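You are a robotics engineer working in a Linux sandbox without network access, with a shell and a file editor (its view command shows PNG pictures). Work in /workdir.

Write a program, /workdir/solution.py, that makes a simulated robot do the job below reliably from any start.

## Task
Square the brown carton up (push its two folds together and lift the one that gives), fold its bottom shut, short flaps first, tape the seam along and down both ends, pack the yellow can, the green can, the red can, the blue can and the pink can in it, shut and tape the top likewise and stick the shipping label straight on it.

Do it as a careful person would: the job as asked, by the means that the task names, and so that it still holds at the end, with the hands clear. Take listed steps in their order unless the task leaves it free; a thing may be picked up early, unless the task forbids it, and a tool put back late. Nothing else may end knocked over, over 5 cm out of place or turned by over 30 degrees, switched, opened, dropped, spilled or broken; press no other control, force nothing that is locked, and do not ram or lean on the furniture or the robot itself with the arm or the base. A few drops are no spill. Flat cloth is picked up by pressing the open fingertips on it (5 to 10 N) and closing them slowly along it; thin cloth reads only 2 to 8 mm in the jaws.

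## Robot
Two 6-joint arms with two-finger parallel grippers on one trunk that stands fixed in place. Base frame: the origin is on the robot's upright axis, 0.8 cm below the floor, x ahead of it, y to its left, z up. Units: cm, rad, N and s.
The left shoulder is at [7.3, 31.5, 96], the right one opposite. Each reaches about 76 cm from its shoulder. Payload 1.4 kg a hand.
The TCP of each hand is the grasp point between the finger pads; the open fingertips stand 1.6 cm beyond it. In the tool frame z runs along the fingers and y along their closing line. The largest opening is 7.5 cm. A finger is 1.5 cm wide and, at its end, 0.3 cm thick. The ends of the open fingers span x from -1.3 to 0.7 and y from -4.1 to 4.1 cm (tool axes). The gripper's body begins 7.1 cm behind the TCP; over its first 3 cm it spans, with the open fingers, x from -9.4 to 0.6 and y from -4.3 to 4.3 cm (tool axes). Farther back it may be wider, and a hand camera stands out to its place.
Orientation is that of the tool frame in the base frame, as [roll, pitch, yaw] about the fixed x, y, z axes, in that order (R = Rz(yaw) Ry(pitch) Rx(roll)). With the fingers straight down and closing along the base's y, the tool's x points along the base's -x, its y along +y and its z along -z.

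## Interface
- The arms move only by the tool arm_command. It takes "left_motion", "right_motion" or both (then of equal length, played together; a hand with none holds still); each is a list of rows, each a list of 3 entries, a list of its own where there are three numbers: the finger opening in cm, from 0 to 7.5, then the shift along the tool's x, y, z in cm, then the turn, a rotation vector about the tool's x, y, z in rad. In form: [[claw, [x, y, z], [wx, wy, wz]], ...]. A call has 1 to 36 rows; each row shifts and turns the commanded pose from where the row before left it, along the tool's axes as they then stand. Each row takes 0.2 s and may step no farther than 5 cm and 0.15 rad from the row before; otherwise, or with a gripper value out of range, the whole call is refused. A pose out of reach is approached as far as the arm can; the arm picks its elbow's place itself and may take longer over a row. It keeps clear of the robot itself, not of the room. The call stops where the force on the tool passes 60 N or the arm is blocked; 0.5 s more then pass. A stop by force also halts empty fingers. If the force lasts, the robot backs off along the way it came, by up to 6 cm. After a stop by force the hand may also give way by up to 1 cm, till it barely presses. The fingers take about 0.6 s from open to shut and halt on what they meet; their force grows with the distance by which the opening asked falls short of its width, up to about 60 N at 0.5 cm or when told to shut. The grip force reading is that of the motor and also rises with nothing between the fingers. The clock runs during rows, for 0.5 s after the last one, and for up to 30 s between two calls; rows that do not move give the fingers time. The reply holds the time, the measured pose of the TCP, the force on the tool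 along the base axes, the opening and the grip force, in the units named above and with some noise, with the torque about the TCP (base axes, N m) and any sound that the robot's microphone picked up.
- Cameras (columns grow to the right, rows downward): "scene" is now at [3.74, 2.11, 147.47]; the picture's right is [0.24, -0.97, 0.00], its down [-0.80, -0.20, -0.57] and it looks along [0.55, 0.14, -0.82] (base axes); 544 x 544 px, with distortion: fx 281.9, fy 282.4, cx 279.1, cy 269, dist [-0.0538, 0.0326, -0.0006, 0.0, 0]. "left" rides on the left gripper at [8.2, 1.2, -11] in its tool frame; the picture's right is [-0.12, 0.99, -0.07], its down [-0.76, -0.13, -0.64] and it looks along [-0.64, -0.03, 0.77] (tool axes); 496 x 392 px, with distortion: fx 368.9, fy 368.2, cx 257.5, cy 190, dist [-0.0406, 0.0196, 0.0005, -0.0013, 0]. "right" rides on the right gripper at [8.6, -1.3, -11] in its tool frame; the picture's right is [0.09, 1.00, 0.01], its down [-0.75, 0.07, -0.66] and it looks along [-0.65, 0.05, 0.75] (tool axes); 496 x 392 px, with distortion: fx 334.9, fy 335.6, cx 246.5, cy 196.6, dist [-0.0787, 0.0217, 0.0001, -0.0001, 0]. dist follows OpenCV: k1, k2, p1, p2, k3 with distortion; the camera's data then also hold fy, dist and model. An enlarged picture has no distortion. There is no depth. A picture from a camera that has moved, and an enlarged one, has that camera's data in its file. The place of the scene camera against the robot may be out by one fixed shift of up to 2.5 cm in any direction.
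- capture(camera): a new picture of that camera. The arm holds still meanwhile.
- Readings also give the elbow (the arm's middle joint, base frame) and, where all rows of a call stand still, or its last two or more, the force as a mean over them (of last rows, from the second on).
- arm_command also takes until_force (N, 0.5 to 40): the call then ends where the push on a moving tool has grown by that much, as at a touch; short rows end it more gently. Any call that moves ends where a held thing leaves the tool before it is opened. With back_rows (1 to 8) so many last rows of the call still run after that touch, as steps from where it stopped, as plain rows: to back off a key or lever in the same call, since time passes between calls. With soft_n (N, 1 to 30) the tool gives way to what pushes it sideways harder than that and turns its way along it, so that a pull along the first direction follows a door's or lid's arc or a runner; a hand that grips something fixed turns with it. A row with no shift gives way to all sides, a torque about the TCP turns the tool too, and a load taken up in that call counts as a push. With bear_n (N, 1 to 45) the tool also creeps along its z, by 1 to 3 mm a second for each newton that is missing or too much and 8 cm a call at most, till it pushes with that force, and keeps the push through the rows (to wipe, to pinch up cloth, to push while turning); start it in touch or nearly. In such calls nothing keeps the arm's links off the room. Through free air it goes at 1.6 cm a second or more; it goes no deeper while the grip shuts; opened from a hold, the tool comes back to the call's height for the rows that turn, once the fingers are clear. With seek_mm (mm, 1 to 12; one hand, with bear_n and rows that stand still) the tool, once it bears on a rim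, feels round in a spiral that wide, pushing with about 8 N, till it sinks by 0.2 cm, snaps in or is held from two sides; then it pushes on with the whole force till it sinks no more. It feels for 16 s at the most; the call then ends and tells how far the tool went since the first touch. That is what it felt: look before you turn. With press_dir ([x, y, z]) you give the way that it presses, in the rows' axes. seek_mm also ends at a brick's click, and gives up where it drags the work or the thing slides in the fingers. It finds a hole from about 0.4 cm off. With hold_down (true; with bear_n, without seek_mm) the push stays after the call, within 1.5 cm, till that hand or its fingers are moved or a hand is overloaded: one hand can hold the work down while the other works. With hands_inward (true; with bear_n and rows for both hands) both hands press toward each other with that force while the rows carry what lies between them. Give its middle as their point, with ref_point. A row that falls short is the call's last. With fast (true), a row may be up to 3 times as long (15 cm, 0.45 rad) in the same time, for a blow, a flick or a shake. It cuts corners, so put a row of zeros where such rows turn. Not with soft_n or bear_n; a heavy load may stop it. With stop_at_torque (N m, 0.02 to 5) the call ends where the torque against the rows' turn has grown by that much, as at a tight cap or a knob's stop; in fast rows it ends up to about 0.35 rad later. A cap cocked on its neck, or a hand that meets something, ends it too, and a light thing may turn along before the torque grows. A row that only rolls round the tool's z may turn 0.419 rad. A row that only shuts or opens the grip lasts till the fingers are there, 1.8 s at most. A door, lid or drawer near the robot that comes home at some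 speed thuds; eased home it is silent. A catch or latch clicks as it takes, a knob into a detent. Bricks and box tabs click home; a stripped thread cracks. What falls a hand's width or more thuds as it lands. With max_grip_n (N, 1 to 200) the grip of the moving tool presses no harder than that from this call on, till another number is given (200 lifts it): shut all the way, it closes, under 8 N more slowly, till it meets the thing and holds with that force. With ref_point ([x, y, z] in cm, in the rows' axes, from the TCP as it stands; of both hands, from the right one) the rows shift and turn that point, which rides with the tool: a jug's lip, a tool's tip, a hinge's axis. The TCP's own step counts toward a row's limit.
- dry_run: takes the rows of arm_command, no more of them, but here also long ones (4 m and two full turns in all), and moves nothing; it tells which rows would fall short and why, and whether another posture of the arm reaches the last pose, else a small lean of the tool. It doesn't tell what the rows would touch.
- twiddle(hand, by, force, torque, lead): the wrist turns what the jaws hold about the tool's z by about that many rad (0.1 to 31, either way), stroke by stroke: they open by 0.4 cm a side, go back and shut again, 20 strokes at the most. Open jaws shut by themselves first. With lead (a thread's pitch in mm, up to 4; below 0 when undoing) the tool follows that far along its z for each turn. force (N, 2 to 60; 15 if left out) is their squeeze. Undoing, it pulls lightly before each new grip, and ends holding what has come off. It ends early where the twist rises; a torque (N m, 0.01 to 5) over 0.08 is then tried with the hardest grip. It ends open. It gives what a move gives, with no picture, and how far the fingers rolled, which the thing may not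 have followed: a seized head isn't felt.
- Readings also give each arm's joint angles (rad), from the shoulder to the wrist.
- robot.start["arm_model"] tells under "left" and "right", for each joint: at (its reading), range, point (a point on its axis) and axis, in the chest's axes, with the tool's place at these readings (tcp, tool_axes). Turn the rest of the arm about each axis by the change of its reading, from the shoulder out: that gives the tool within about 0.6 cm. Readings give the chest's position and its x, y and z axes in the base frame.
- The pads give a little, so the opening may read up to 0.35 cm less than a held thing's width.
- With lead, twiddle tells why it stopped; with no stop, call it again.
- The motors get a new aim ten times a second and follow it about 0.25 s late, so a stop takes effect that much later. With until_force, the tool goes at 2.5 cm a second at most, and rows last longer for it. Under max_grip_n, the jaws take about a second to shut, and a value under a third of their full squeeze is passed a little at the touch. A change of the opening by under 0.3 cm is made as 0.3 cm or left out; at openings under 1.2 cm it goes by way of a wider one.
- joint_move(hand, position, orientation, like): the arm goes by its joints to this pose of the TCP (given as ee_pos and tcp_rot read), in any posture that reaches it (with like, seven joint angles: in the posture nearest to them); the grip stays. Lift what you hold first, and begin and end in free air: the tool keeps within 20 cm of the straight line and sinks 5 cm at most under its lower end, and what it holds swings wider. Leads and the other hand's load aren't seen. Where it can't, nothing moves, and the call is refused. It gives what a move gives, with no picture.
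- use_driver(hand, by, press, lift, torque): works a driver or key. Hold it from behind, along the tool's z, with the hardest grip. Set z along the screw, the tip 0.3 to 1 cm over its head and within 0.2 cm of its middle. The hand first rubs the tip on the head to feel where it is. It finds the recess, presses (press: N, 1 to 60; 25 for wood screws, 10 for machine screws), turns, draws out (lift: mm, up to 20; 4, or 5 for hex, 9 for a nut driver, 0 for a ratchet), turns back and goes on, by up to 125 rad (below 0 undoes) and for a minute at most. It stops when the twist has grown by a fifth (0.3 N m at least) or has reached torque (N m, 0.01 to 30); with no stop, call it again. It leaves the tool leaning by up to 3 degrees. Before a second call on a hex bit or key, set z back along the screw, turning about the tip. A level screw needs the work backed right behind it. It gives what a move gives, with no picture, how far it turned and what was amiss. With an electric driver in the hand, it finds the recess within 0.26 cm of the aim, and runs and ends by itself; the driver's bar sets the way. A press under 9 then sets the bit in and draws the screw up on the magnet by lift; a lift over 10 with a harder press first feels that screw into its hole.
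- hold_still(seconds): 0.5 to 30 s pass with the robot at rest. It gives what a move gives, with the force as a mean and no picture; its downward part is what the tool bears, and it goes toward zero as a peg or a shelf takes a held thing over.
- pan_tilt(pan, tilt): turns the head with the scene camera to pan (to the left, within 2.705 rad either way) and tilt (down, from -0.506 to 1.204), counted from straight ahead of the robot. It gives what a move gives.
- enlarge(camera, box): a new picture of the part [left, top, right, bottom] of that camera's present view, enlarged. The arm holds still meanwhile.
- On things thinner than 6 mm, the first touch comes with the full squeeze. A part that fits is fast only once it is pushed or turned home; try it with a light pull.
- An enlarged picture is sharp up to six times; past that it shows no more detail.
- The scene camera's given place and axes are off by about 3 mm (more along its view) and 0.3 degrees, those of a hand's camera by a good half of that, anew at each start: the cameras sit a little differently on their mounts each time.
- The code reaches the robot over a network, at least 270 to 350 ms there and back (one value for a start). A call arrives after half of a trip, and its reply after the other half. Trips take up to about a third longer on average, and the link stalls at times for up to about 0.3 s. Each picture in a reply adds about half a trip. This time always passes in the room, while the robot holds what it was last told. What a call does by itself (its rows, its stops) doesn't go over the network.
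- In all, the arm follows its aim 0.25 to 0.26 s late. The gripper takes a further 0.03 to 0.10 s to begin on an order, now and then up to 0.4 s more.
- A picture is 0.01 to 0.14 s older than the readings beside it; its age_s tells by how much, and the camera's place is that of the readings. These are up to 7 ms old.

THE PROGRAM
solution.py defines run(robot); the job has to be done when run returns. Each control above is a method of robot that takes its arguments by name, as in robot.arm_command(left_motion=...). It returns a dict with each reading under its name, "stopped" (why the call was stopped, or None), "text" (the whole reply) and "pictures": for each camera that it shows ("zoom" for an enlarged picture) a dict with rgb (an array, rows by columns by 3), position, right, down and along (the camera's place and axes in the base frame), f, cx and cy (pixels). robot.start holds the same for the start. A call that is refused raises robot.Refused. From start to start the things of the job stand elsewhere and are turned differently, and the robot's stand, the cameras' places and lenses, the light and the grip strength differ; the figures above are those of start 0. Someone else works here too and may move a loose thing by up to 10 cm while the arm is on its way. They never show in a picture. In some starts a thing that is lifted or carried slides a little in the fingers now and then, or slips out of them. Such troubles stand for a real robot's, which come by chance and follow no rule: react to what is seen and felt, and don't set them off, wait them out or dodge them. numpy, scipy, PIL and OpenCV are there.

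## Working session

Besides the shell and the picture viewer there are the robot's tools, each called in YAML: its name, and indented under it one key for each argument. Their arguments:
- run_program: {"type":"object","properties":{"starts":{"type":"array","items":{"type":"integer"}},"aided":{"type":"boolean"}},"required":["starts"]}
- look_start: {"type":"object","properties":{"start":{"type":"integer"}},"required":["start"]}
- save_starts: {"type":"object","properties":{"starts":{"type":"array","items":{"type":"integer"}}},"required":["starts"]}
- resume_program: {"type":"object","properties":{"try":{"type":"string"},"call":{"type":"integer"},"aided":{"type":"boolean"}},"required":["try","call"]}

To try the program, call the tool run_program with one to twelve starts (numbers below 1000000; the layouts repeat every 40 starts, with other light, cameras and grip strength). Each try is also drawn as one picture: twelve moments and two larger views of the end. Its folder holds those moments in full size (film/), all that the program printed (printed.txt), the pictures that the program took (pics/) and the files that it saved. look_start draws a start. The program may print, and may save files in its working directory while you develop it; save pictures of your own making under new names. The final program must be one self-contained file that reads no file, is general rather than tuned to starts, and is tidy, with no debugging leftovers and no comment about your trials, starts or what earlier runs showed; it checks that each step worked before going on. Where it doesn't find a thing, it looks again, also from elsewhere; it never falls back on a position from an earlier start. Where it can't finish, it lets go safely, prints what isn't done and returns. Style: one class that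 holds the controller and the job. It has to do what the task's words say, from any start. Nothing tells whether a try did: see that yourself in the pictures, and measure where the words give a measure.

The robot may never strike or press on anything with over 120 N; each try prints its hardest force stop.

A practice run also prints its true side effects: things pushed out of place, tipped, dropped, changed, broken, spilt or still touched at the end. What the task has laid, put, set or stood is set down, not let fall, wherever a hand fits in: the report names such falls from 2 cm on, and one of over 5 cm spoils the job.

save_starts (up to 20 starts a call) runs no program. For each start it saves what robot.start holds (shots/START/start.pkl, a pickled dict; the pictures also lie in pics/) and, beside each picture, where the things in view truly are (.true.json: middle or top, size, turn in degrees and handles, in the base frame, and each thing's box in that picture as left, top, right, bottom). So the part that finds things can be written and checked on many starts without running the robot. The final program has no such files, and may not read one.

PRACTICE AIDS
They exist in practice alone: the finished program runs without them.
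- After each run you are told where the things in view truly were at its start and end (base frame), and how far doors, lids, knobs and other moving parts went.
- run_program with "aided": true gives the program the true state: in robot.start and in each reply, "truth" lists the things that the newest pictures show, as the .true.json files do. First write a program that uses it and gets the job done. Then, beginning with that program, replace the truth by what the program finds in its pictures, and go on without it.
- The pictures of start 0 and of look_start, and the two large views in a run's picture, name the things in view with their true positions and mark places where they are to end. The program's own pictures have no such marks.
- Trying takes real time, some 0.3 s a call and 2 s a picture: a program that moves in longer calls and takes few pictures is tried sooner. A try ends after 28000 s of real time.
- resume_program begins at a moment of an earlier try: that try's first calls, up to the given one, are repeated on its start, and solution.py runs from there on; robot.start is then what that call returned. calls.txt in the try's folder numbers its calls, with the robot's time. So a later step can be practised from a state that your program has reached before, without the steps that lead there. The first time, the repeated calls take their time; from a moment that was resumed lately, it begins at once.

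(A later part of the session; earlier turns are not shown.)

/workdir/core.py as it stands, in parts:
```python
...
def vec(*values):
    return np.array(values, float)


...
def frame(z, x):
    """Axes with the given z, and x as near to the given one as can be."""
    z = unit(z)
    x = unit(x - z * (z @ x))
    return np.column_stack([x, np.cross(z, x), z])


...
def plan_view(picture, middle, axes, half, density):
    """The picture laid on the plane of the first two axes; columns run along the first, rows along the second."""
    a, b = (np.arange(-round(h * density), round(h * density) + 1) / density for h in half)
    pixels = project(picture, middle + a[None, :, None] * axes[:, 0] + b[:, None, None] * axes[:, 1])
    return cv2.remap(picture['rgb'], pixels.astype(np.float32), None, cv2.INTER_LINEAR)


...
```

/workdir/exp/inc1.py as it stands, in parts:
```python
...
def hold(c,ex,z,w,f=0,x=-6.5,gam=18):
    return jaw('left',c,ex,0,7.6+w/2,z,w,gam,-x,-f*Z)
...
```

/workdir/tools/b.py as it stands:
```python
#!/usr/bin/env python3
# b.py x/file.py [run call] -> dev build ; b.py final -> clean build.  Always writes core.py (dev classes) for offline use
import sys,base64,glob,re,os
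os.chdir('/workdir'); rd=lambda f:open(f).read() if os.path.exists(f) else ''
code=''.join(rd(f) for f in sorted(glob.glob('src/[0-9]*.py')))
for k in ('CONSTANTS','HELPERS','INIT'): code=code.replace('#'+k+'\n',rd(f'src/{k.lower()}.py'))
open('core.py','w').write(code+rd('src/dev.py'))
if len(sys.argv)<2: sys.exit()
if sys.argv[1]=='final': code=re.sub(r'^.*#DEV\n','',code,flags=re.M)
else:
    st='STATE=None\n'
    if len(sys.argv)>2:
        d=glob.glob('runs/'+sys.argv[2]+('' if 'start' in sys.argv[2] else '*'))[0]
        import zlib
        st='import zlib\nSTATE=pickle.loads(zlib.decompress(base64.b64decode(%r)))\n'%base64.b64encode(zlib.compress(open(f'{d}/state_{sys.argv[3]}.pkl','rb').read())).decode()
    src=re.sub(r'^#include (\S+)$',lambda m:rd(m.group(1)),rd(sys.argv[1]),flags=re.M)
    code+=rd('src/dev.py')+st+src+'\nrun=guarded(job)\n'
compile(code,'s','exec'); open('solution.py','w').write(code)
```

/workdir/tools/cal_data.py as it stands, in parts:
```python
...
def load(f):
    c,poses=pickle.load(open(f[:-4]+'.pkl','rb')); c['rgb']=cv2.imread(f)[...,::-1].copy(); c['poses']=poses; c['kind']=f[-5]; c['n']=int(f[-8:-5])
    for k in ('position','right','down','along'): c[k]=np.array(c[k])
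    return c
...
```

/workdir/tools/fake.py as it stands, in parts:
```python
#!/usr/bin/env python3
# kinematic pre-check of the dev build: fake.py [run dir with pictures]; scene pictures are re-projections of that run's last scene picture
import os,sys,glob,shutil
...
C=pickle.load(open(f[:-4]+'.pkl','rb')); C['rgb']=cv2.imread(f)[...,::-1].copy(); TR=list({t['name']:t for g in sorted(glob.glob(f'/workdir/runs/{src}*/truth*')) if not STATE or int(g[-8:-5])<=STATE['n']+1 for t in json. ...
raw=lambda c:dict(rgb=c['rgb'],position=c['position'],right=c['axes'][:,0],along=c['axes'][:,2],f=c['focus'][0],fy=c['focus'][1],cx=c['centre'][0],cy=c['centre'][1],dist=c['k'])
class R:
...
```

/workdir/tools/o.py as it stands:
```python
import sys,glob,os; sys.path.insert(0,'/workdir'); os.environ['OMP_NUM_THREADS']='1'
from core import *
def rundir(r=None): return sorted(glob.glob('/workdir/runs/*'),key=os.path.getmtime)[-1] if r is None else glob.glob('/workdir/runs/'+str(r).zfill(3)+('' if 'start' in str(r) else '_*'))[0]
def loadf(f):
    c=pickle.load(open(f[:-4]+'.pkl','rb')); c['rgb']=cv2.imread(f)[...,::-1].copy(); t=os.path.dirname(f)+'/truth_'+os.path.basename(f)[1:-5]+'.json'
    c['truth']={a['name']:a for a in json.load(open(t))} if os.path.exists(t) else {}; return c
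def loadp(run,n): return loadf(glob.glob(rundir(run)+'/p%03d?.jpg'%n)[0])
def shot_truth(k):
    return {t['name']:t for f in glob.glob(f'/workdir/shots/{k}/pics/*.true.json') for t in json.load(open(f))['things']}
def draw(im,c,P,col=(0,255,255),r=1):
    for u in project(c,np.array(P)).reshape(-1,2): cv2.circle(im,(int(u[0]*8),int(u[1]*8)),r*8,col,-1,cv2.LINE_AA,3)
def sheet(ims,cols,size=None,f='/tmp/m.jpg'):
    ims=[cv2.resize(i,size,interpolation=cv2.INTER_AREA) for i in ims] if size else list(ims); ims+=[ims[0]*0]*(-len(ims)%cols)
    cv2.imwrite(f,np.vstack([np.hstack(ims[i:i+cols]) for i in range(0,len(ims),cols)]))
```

run_program:
  starts: [18,5,7,0,12]
  aided: true

```text
start 18: the program ran to its end; ended at 147 s after 86 calls; force stops 0; side effects: none; picture: runs/067_start18/film.png
truly, at the start (base frame, cm): brown carton middle [42.5, 0.7, 73.6], turned -96.0 degrees; yellow can middle [58.5, 15.8, 77.7], turned 12.0 degrees; brown carton inside top [37.6, 1.2, 81.3], turned -96.0 degrees; green can middle [29.7, 30.5, 77.7], turned 168.0 degrees; red can middle [50.8, 28.5, 77.7], turned -164.0 degrees; blue can middle [43.2, 36.8, 77.7], turned 90.0 degrees; pink can middle [58.2, 24.2, 77.7], turned -165.0 degrees; shipping label middle [49.8, -45.8, 80.9], turned -96.0 degrees; red tape gun middle [33.6, -42.0, 76.3], turned -100.0 degrees; label feeder middle [52.3, -46.0, 77.2], turned -96.0 degrees; brown carton right bottom flap middle [31.7, -16.3, 73.9], turned to -0.0 degrees (shut 90.0, open 0.0); brown carton right wall middle [40.7, -17.2, 73.9], turned to 2.0 degrees (shut 90.0, open 0.0); brown carton back bottom flap middle [31.6, -13.2, 74.5], turned to 0.0 degrees (shut 90.0, open 0.0); brown carton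 back wall middle [41.0, -14.2, 74.5], turned to 178.0 degrees (shut 90.0, open 0.0); brown carton right top flap middle [49.6, -18.1, 73.9], turned to -0.0 degrees (shut 90.0, open 0.0); brown carton back top flap middle [50.3, -15.2, 74.5], turned to 0.0 degrees (shut 90.0, open 0.0)
truly, at the end (base frame, cm): yellow can middle [58.5, 15.8, 77.7], turned 12.0 degrees; brown carton inside top [37.6, 1.2, 81.3], turned -96.0 degrees; green can middle [29.7, 30.5, 77.7], turned 168.0 degrees; red can middle [50.8, 28.5, 77.7], turned -164.0 degrees; blue can middle [43.2, 36.8, 77.7], turned 90.0 degrees; pink can middle [58.2, 24.2, 77.7], turned -165.0 degrees; shipping label middle [49.8, -45.8, 80.9], turned -96.0 degrees; red tape gun middle [33.6, -42.0, 76.3], turned -100.0 degrees; label feeder middle [52.3, -46.0, 77.2], turned -96.0 degrees
truly, parts that move: brown carton right bottom flap turns from 90 (shut) to 0 (open) degrees: -0 at the start, -0 to -0 on the way, -0 at the end; brown carton right wall turns from 90 (shut) to 0 (open) degrees: 2 at the start, 2 to 2 on the way, 2 at the end; brown carton back bottom flap turns from 90 (shut) to 0 (open) degrees: 0 at the start, 0 to 0 on the way, 0 at the end; brown carton back wall turns from 90 (shut) to 0 (open) degrees: 178 at the start, 178 to 178 on the way, 178 at the end; brown carton right top flap turns from 90 (shut) to 0 (open) degrees: -0 at the start, -0 to -0 on the way, -0 at the end; brown carton back top flap turns from 90 (shut) to 0 (open) degrees: 0 at the start, 0 to 0 on the way, 0 at the end; brown carton left bottom flap turns from 90 (shut) to 0 (open) degrees: 0 at the start, 0 to 0 on the way, 0 at the end; brown carton front bottom flap turns from 90 (shut) to 0 (open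) degrees: 0 at the start, 0 to 0 on the way, 0 at the end

start 5: the program ran to its end; ended at 147 s after 85 calls; force stops 0; side effects: none; picture: runs/067_start5/film.png
truly, at the start (base frame, cm): brown carton middle [37.8, 4.3, 73.3], turned -36.0 degrees; yellow can middle [59.3, 34.1, 77.7], turned -52.0 degrees; brown carton inside top [34.9, 0.3, 81.0], turned -36.0 degrees; green can middle [55.3, 25.5, 77.7], turned 121.0 degrees; red can middle [58.0, 10.5, 77.7], turned 145.0 degrees; blue can middle [32.6, 46.6, 77.7], turned -113.0 degrees; pink can middle [41.3, 21.9, 77.7], turned -26.0 degrees; shipping label middle [50.1, -35.6, 80.6], turned -124.0 degrees; red tape gun middle [31.1, -38.6, 76.0], turned -80.0 degrees; brown carton left top flap middle [40.7, 13.4, 73.9], turned to 0.0 degrees (shut 90.0, open 0.0); label feeder middle [52.2, -37.0, 76.9], turned -124.0 degrees; brown carton front top flap middle [43.4, 11.9, 73.3], turned to 0.0 degrees (shut 90.0, open 0.0); brown carton left wall middle [35.4, 6.1, 73.9], turned to 2.0 degrees (shut 90.0, open 0.0); brown carton left bottom flap middle [30.1, -1.1, 73.9], turned to 0.0 degrees (shut 90.0, open 0.0); brown carton front bottom flap middle [32.3, -3.2, 73.3], turned to 0.0 degrees (shut 90.0, open 0.0); brown carton back bottom flap middle [44.4, -12.1, 74.2], turned to 0.0 degrees (shut 90.0, open 0.0)
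truly, at the end (base frame, cm): yellow can middle [59.3, 34.1, 77.7], turned -52.0 degrees; brown carton inside top [34.9, 0.3, 81.0], turned -36.0 degrees; green can middle [55.3, 25.5, 77.7], turned 121.0 degrees; red can middle [58.0, 10.5, 77.7], turned 145.0 degrees; blue can middle [32.6, 46.6, 77.7], turned -113.0 degrees; pink can middle [41.3, 21.9, 77.7], turned -26.0 degrees; shipping label middle [50.1, -35.6, 80.6], turned -124.0 degrees; red tape gun middle [31.1, -38.6, 76.0], turned -80.0 degrees; label feeder middle [52.2, -37.0, 76.9], turned -124.0 degrees
truly, parts that move: brown carton left top flap turns from 90 (shut) to 0 (open) degrees: 0 at the start, 0 to 0 on the way, 0 at the end; brown carton front top flap turns from 90 (shut) to 0 (open) degrees: 0 at the start, 0 to 0 on the way, 0 at the end; brown carton left wall turns from 90 (shut) to 0 (open) degrees: 2 at the start, 2 to 2 on the way, 2 at the end; brown carton left bottom flap turns from 90 (shut) to 0 (open) degrees: 0 at the start, 0 to 0 on the way, 0 at the end; brown carton front bottom flap turns from 90 (shut) to 0 (open) degrees: 0 at the start, 0 to 0 on the way, 0 at the end; brown carton back bottom flap turns from 90 (shut) to 0 (open) degrees: 0 at the start, 0 to 0 on the way, 0 at the end; brown carton right bottom flap turns from 90 (shut) to 0 (open) degrees: -0 at the start, -0 to -0 on the way, -0 at the end; brown carton back top flap turns from 90 (shut) to 0 (open) degrees: 0 at the start, 0 to 0 on the way, 0 at the end

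start 7: the program ran to its end; ended at 146 s after 85 calls; force stops 0; side effects: none; picture: runs/067_start7/film.png
truly, at the start (base frame, cm): yellow can middle [48.6, 48.5, 77.8], turned -160.0 degrees; brown carton inside top [44.4, 19.8, 81.0], turned -84.0 degrees; green can middle [66.0, 38.5, 77.8], turned 158.0 degrees; red can middle [66.9, 28.9, 77.8], turned -152.0 degrees; blue can middle [48.6, 56.9, 77.8], turned -87.0 degrees; pink can middle [63.0, 48.6, 77.8], turned 120.0 degrees; brown carton back bottom flap middle [41.5, 4.5, 74.3], turned to 0.0 degrees (shut 90.0, open 0.0); brown carton right bottom flap middle [42.2, 1.5, 73.6], turned to -0.0 degrees (shut 90.0, open 0.0); brown carton front bottom flap middle [40.0, 19.4, 73.4], turned to 0.0 degrees (shut 90.0, open 0.0); brown carton back wall middle [50.8, 5.4, 74.3], turned to 178.0 degrees (shut 90.0, open 0.0); brown carton left bottom flap middle [40.1, 22.5, 74.0], turned to 0.0 degrees (shut 90.0, open 0.0); brown carton left wall middle [49.1, 23.3, 74.0], turned to 2.0 degrees (shut 90.0, open 0.0); red tape gun middle [48.3, -24.7, 76.1], turned -114.0 degrees; brown carton back top flap middle [60.2, 6.3, 74.3], turned to 0.0 degrees (shut 90.0, open 0.0)
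truly, at the end (base frame, cm): yellow can middle [48.6, 48.5, 77.8], turned -160.0 degrees; brown carton inside top [44.4, 19.8, 81.0], turned -84.0 degrees; green can middle [66.0, 38.5, 77.8], turned 158.0 degrees; red can middle [66.9, 28.9, 77.8], turned -152.0 degrees; blue can middle [48.6, 56.9, 77.8], turned -87.0 degrees; pink can middle [63.0, 48.6, 77.8], turned 120.0 degrees; shipping label middle [65.7, -23.8, 80.7], turned -84.0 degrees; red tape gun middle [48.3, -24.7, 76.1], turned -114.0 degrees; brown carton left bottom flap middle [40.1, 22.5, 74.0], turned to 0.0 degrees (shut 90.0, open 0.0)
truly, parts that move: brown carton back bottom flap turns from 90 (shut) to 0 (open) degrees: 0 at the start, 0 to 0 on the way, 0 at the end; brown carton right bottom flap turns from 90 (shut) to 0 (open) degrees: -0 at the start, -0 to -0 on the way, -0 at the end; brown carton front bottom flap turns from 90 (shut) to 0 (open) degrees: 0 at the start, 0 to 0 on the way, 0 at the end; brown carton back wall turns from 90 (shut) to 0 (open) degrees: 178 at the start, 178 to 178 on the way, 178 at the end; brown carton left bottom flap turns from 90 (shut) to 0 (open) degrees: 0 at the start, 0 to 0 on the way, 0 at the end; brown carton left wall turns from 90 (shut) to 0 (open) degrees: 2 at the start, 2 to 2 on the way, 2 at the end; brown carton back top flap turns from 90 (shut) to 0 (open) degrees: 0 at the start, 0 to 0 on the way, 0 at the end; brown carton front top flap turns from 90 (shut) to 0 (open) degrees: 0 at the start, 0 to 0 on the way, 0 at the end

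start 0: the program ran to its end; ended at 158 s after 86 calls; force stops 0; side effects: none; picture: runs/067_start0/film.png
truly, at the start (base frame, cm): yellow can middle [70.8, 23.1, 78.9], turned -8.0 degrees; brown carton inside top [47.7, 11.4, 82.6], turned -113.0 degrees; green can middle [45.0, 26.4, 78.9], turned 112.0 degrees; red can middle [62.0, 33.3, 78.9], turned -85.0 degrees; blue can middle [42.2, 44.9, 78.9], turned -5.0 degrees; pink can middle [60.8, 46.1, 78.9], turned 63.0 degrees; brown carton back bottom flap middle [37.8, -0.7, 75.9], turned to 0.0 degrees (shut 90.0, open 0.0); brown carton back wall middle [46.5, -4.4, 75.9], turned to 178.0 degrees (shut 90.0, open 0.0); brown carton front bottom flap middle [43.7, 13.1, 74.9], turned to 0.0 degrees (shut 90.0, open 0.0); brown carton left bottom flap middle [45.2, 15.7, 75.6], turned to 0.0 degrees (shut 90.0, open 0.0); brown carton back top flap middle [55.1, -8.0, 75.9], turned to 0.0 degrees (shut 90.0, open 0.0); brown carton left wall middle [53.5, 12.2, 75.6], turned to 2.0 degrees (shut 90.0, open 0.0); brown carton front top flap middle [60.9, 5.8, 74.9], turned to 0.0 degrees (shut 90.0, open 0.0); red tape gun middle [47.3, -33.6, 77.7], turned -20.0 degrees; brown carton left top flap middle [61.8, 8.7, 75.6], turned to 0.0 degrees (shut 90.0, open 0.0)
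truly, at the end (base frame, cm): brown carton middle [52.3, 9.4, 74.9], turned -113.0 degrees; yellow can middle [70.8, 23.1, 78.9], turned -8.0 degrees; brown carton inside top [47.7, 11.4, 82.6], turned -113.0 degrees; green can middle [45.0, 26.4, 78.9], turned 112.0 degrees; red can middle [62.0, 33.3, 78.9], turned -85.0 degrees; blue can middle [42.2, 44.9, 78.9], turned -5.0 degrees; pink can middle [60.8, 46.1, 78.9], turned 63.0 degrees; shipping label middle [74.8, -23.0, 82.3], turned -119.0 degrees; red tape gun middle [47.3, -33.6, 77.7], turned -20.0 degrees
truly, parts that move: brown carton back bottom flap turns from 90 (shut) to 0 (open) degrees: 0 at the start, 0 to 0 on the way, 0 at the end; brown carton back wall turns from 90 (shut) to 0 (open) degrees: 178 at the start, 178 to 178 on the way, 178 at the end; brown carton front bottom flap turns from 90 (shut) to 0 (open) degrees: 0 at the start, 0 to 0 on the way, 0 at the end; brown carton left bottom flap turns from 90 (shut) to 0 (open) degrees: 0 at the start, 0 to 0 on the way, 0 at the end; brown carton back top flap turns from 90 (shut) to 0 (open) degrees: 0 at the start, 0 to 0 on the way, 0 at the end; brown carton left wall turns from 90 (shut) to 0 (open) degrees: 2 at the start, 2 to 2 on the way, 2 at the end; brown carton front top flap turns from 90 (shut) to 0 (open) degrees: 0 at the start, 0 to 0 on the way, 0 at the end; brown carton left top flap turns from 90 (shut) to 0 (open) degrees: 0 at the start, 0 to 0 on the way, 0 at the end

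start 12: the program ran to its end; ended at 146 s after 86 calls; force stops 0; side effects: none; picture: runs/067_start12/film.png
truly, at the start (base frame, cm): brown carton middle [36.4, 8.4, 74.0], turned -97.0 degrees; yellow can middle [54.5, 35.7, 77.9], turned 81.0 degrees; brown carton inside top [31.5, 9.0, 81.7], turned -97.0 degrees; green can middle [38.1, 37.9, 77.9], turned -135.0 degrees; red can middle [30.1, 40.6, 77.9], turned -71.0 degrees; blue can middle [40.4, 30.1, 77.9], turned 77.0 degrees; pink can middle [30.3, 30.3, 77.9], turned -152.0 degrees; brown carton back bottom flap middle [25.2, -5.3, 74.9], turned to 0.0 degrees (shut 90.0, open 0.0); brown carton back wall middle [34.5, -6.5, 74.9], turned to 178.0 degrees (shut 90.0, open 0.0); brown carton front bottom flap middle [27.1, 9.6, 74.0], turned to 0.0 degrees (shut 90.0, open 0.0); brown carton left bottom flap middle [27.8, 12.5, 74.7], turned to 0.0 degrees (shut 90.0, open 0.0); brown carton left wall middle [36.8, 11.4, 74.7], turned to 2.0 degrees (shut 90.0, open 0.0); brown carton back top flap middle [43.8, -7.6, 74.9], turned to 0.0 degrees (shut 90.0, open 0.0); brown carton front top flap middle [45.7, 7.2, 74.0], turned to 0.0 degrees (shut 90.0, open 0.0); brown carton left top flap middle [45.7, 10.3, 74.7], turned to 0.0 degrees (shut 90.0, open 0.0); red tape gun middle [32.2, -35.5, 76.7], turned -82.0 degrees
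truly, at the end (base frame, cm): yellow can middle [54.5, 35.7, 77.9], turned 81.0 degrees; brown carton inside top [31.5, 9.0, 81.7], turned -97.0 degrees; green can middle [38.1, 37.9, 77.9], turned -135.0 degrees; red can middle [30.1, 40.6, 77.9], turned -71.0 degrees; blue can middle [40.4, 30.1, 77.9], turned 77.0 degrees; pink can middle [30.3, 30.3, 77.9], turned -152.0 degrees; shipping label middle [55.4, -33.8, 81.3], turned -89.0 degrees; red tape gun middle [32.2, -35.5, 76.7], turned -82.0 degrees; label feeder middle [58.0, -33.7, 77.6], turned -89.0 degrees
truly, parts that move: brown carton back bottom flap turns from 90 (shut) to 0 (open) degrees: 0 at the start, 0 to 0 on the way, 0 at the end; brown carton back wall turns from 90 (shut) to 0 (open) degrees: 178 at the start, 178 to 178 on the way, 178 at the end; brown carton front bottom flap turns from 90 (shut) to 0 (open) degrees: 0 at the start, 0 to 0 on the way, 0 at the end; brown carton left bottom flap turns from 90 (shut) to 0 (open) degrees: 0 at the start, 0 to 0 on the way, 0 at the end; brown carton left wall turns from 90 (shut) to 0 (open) degrees: 2 at the start, 2 to 2 on the way, 2 at the end; brown carton back top flap turns from 90 (shut) to 0 (open) degrees: 0 at the start, 0 to 0 on the way, 0 at the end; brown carton front top flap turns from 90 (shut) to 0 (open) degrees: 0 at the start, 0 to 0 on the way, 0 at the end; brown carton left top flap turns from 90 (shut) to 0 (open) degrees: 0 at the start, 0 to 0 on the way, 0 at the end
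```

```bash
cd /workdir; for d in runs/067*; do echo $d; cat $d/log.txt | cut -c1-520; done
```

```text
runs/067_start0
[75] tips [0.04, 0.07, 0.06, 0.0, 3.51, 0.16, 0.03, 0.07, 0.05, 0.05, 0.08, 0.07, 0.07, 0.03, 0.13, 0.07, 0.16, 0.03, 0.1] views [0.2, 0.2, 0.2, 0.2, 0.2, 0.2, 0.2, 0.3, 0.3, 0.3, 0.4, 0.4, 0.3, 0.5] scatter 0.04 joints [[0.3, 0.1, -0.1, 1.3, 1.0, -1.1], [-0.2, 1.1, 0.2, 3.5, -0.8, 1.3]] scene [-1.27 -0.32  1.69]
[78] CHECKPOINT  t 153.4
[86] CHECKPOINT end t 153.4
runs/067_start12
[76] tips [0.1, 0.1, 0.04, 0.05, 0.01, 0.05, 0.02, 0.07, 0.03, 0.15, 0.07, 0.08, 0.08, 0.04, 0.02, 0.15, 0.09] views [0.2, 0.2, 0.2, 0.3, 0.2, 0.2, 0.3, 0.4, 0.5, 0.2, 0.3, 0.3, 0.4, 0.4] scatter 0.03 joints [[0.5, 0.5, 0.2, 1.0, 2.1, -3.2], [-0.2, 0.9, 0.2, -2.0, -0.8, -1.0]] scene [-0.58 -0.34  1.52]
[79] CHECKPOINT  t 142.9
[86] CHECKPOINT end t 142.9
runs/067_start18
[75] tips [0.08, 0.15, 0.12, 0.14, 0.04, 0.03, 0.01, 2.3, 0.11, 1.2, 0.05, 0.11, 0.04, 0.2, 0.05] views [0.2, 0.2, 0.2, 0.2, 0.2, 0.2, 0.4, 0.2, 0.3, 0.2, 0.2, 0.2, 0.1, 0.3] scatter 0.03 joints [[0.4, 0.4, 0.2, 1.4, 2.3, -4.8], [0.8, 0.5, -0.2, 2.0, 1.1, 3.0]] scene [-0.69 -0.23  1.32]
[78] CHECKPOINT  t 142.4
[86] CHECKPOINT end t 142.4
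runs/067_start5
[75] tips [0.09, 0.09, 0.01, 0.02, 0.01, 0.06, 0.04, 0.07, 0.01, 0.03, 0.18, 0.19, 0.09, 0.06, 0.06, 0.05, 0.17] views [0.3, 0.2, 0.2, 0.3, 0.2, 0.2, 0.2, 0.4, 0.5, 0.2, 0.3, 0.3, 0.3] scatter 0.03 joints [[-0.6, 0.6, -0.2, -0.8, -2.4, 2.9], [-0.5, 0.4, 0.1, -1.2, -1.9, -2.4]] scene [ 1.   -0.54  0.98]
[78] CHECKPOINT  t 143.7
[85] CHECKPOINT end t 143.7
runs/067_start7
[75] tips [4.0, 0.09, 0.15, 3.73, 0.02, 3.77, 0.1, 0.22, 0.15, 0.07, 0.02, 0.07, 0.1, 0.11, 0.06, 0.08, 0.02, 0.04] views [0.2, 0.2, 0.2, 0.2, 0.2, 0.2, 0.2, 0.3, 0.3, 0.3, 0.2, 0.3, 0.2, 0.3] scatter 0.03 joints [[0.1, -0.5, 0.1, -1.5, -0.2, 0.5], [0.1, 0.8, -0.0, -3.8, 0.6, 0.7]] scene [ 0.67 -0.5   1.07]
[78] CHECKPOINT  t 142.4
[85] CHECKPOINT end t 142.4
```

```bash
cd /workdir; rm -f /tmp/m.jpg; python3 - <<'E'
import sys; sys.path[:0]=['tools']
from o import *
sheet([cv2.imread(sorted(glob.glob(f'runs/067_start{k}/p*s.jpg'))[-1])[90:420] for k in (18,5,7,0,12)]+[cv2.imread(sorted(glob.glob(f'runs/065_start17/p*s.jpg'))[-1])[90:420]],3)
E
```

```text
(no output)
```

View /tmp/m.jpg

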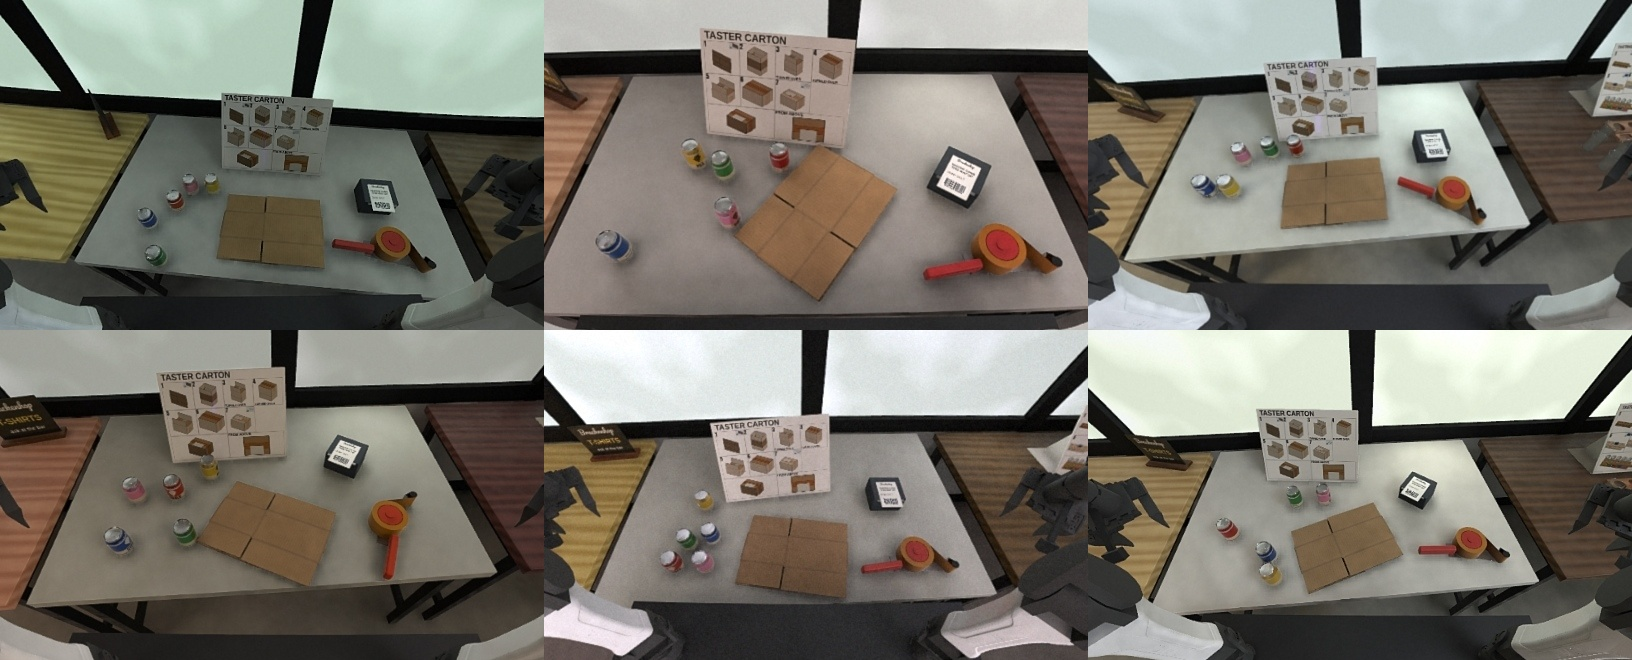

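```bash
cd /workdir
cat tools/layouts.py | head -30; rm -f /tmp/m.jpg; python3 - <<'E'
import sys; sys.path[:0]=['tools']
from o import *
ims=[]
for k in range(40):
    st=pickle.load(open(f'shots/{k}/start.pkl','rb')); raw=st['pictures']['scene']; T=shot_truth(k)
    c={'rgb':np.asarray(raw['rgb'],np.uint8),'position':vec(*raw['position']),'axes':frame(vec(*raw['along']),vec(*raw['right'])),'focus':vec(raw['f'],raw['fy']),'centre':vec(raw['cx'],raw['cy']),'k':raw['dist']}
    im=plan_view(c,vec(48,0,74),np.c_[-Y,-X,-Z],(75,38),2)[...,::-1].copy()
    P=lambda p:(int((75-p[1])*2),int((86-p[0])*2))
    cv2.circle(im,P((41,-1)),32,(0,255,255),1); cv2.putText(im,str(k),(3,14),0,0.5,(255,255,255),1)
    for n,t in T.items():
        if 'can' in n: cv2.circle(im,P(t['centre']),5,(255,0,255),1)
    ims.append(im)
sheet(ims,5)
E
```

```text
import sys; sys.path.insert(0,'tools')
from off import *
res=2.0; W,H=int(130*res),int(85*res); M=np.full((H*8,W*5,3),255,np.uint8)
for k in range(40):
    T={}
    for f in glob.glob(f'shots/{k}/pics/*.true.json'):
        for t in json.load(open(f))['things']: T[t['name']]=t
    r,c=divmod(k,5); im=M[r*H:(r+1)*H,c*W:(c+1)*W]
    P=lambda p:(int((65-p[1])*res),int((85-p[0])*res))
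    def box(c,yaw,x0,x1,y0,y1,col):
        G=rot(Z,rad(yaw)); cv2.polylines(im,[np.array([P(V(*c)+G@V(a,b,0)) for a,b in((x0,y0),(x1,y0),(x1,y1),(x0,y1))])],True,col,1)
    cv2.rectangle(im,(0,0),(W-1,H-1),(0,0,0)); cv2.putText(im,str(k),(3,12),0,0.45,(0,0,0))
    for y in(-30,30): cv2.circle(im,P((6,y)),3,(0,0,0),-1); cv2.circle(im,P((6,y)),int(49*res),(220,220,220),1)
    for n,t in T.items():
        if n.endswith(' can'): cv2.circle(im,P(t['centre']),int(2.7*res),(0,150,0),-1)
        if n=='brown carton': box(t['centre'],t['yaw'],-10.5,25.5,-13,13,(0,90,160))
        if n=='red tape gun': box(t['centre'],t['yaw'],-15.3,-2,-2.8,-0.4,(0,0,255)); box(t['centre'],t['yaw'],-2.4,15.3,-6.2,6.2,(0,0,255))
        if n=='label feeder': box(t['centre'],t['yaw'],-6,6,-6,6,(0,0,0))
    if k==0: print([n for n in T if 'carton' not in n])
cv2.imwrite('/tmp/lay.png',M)
```

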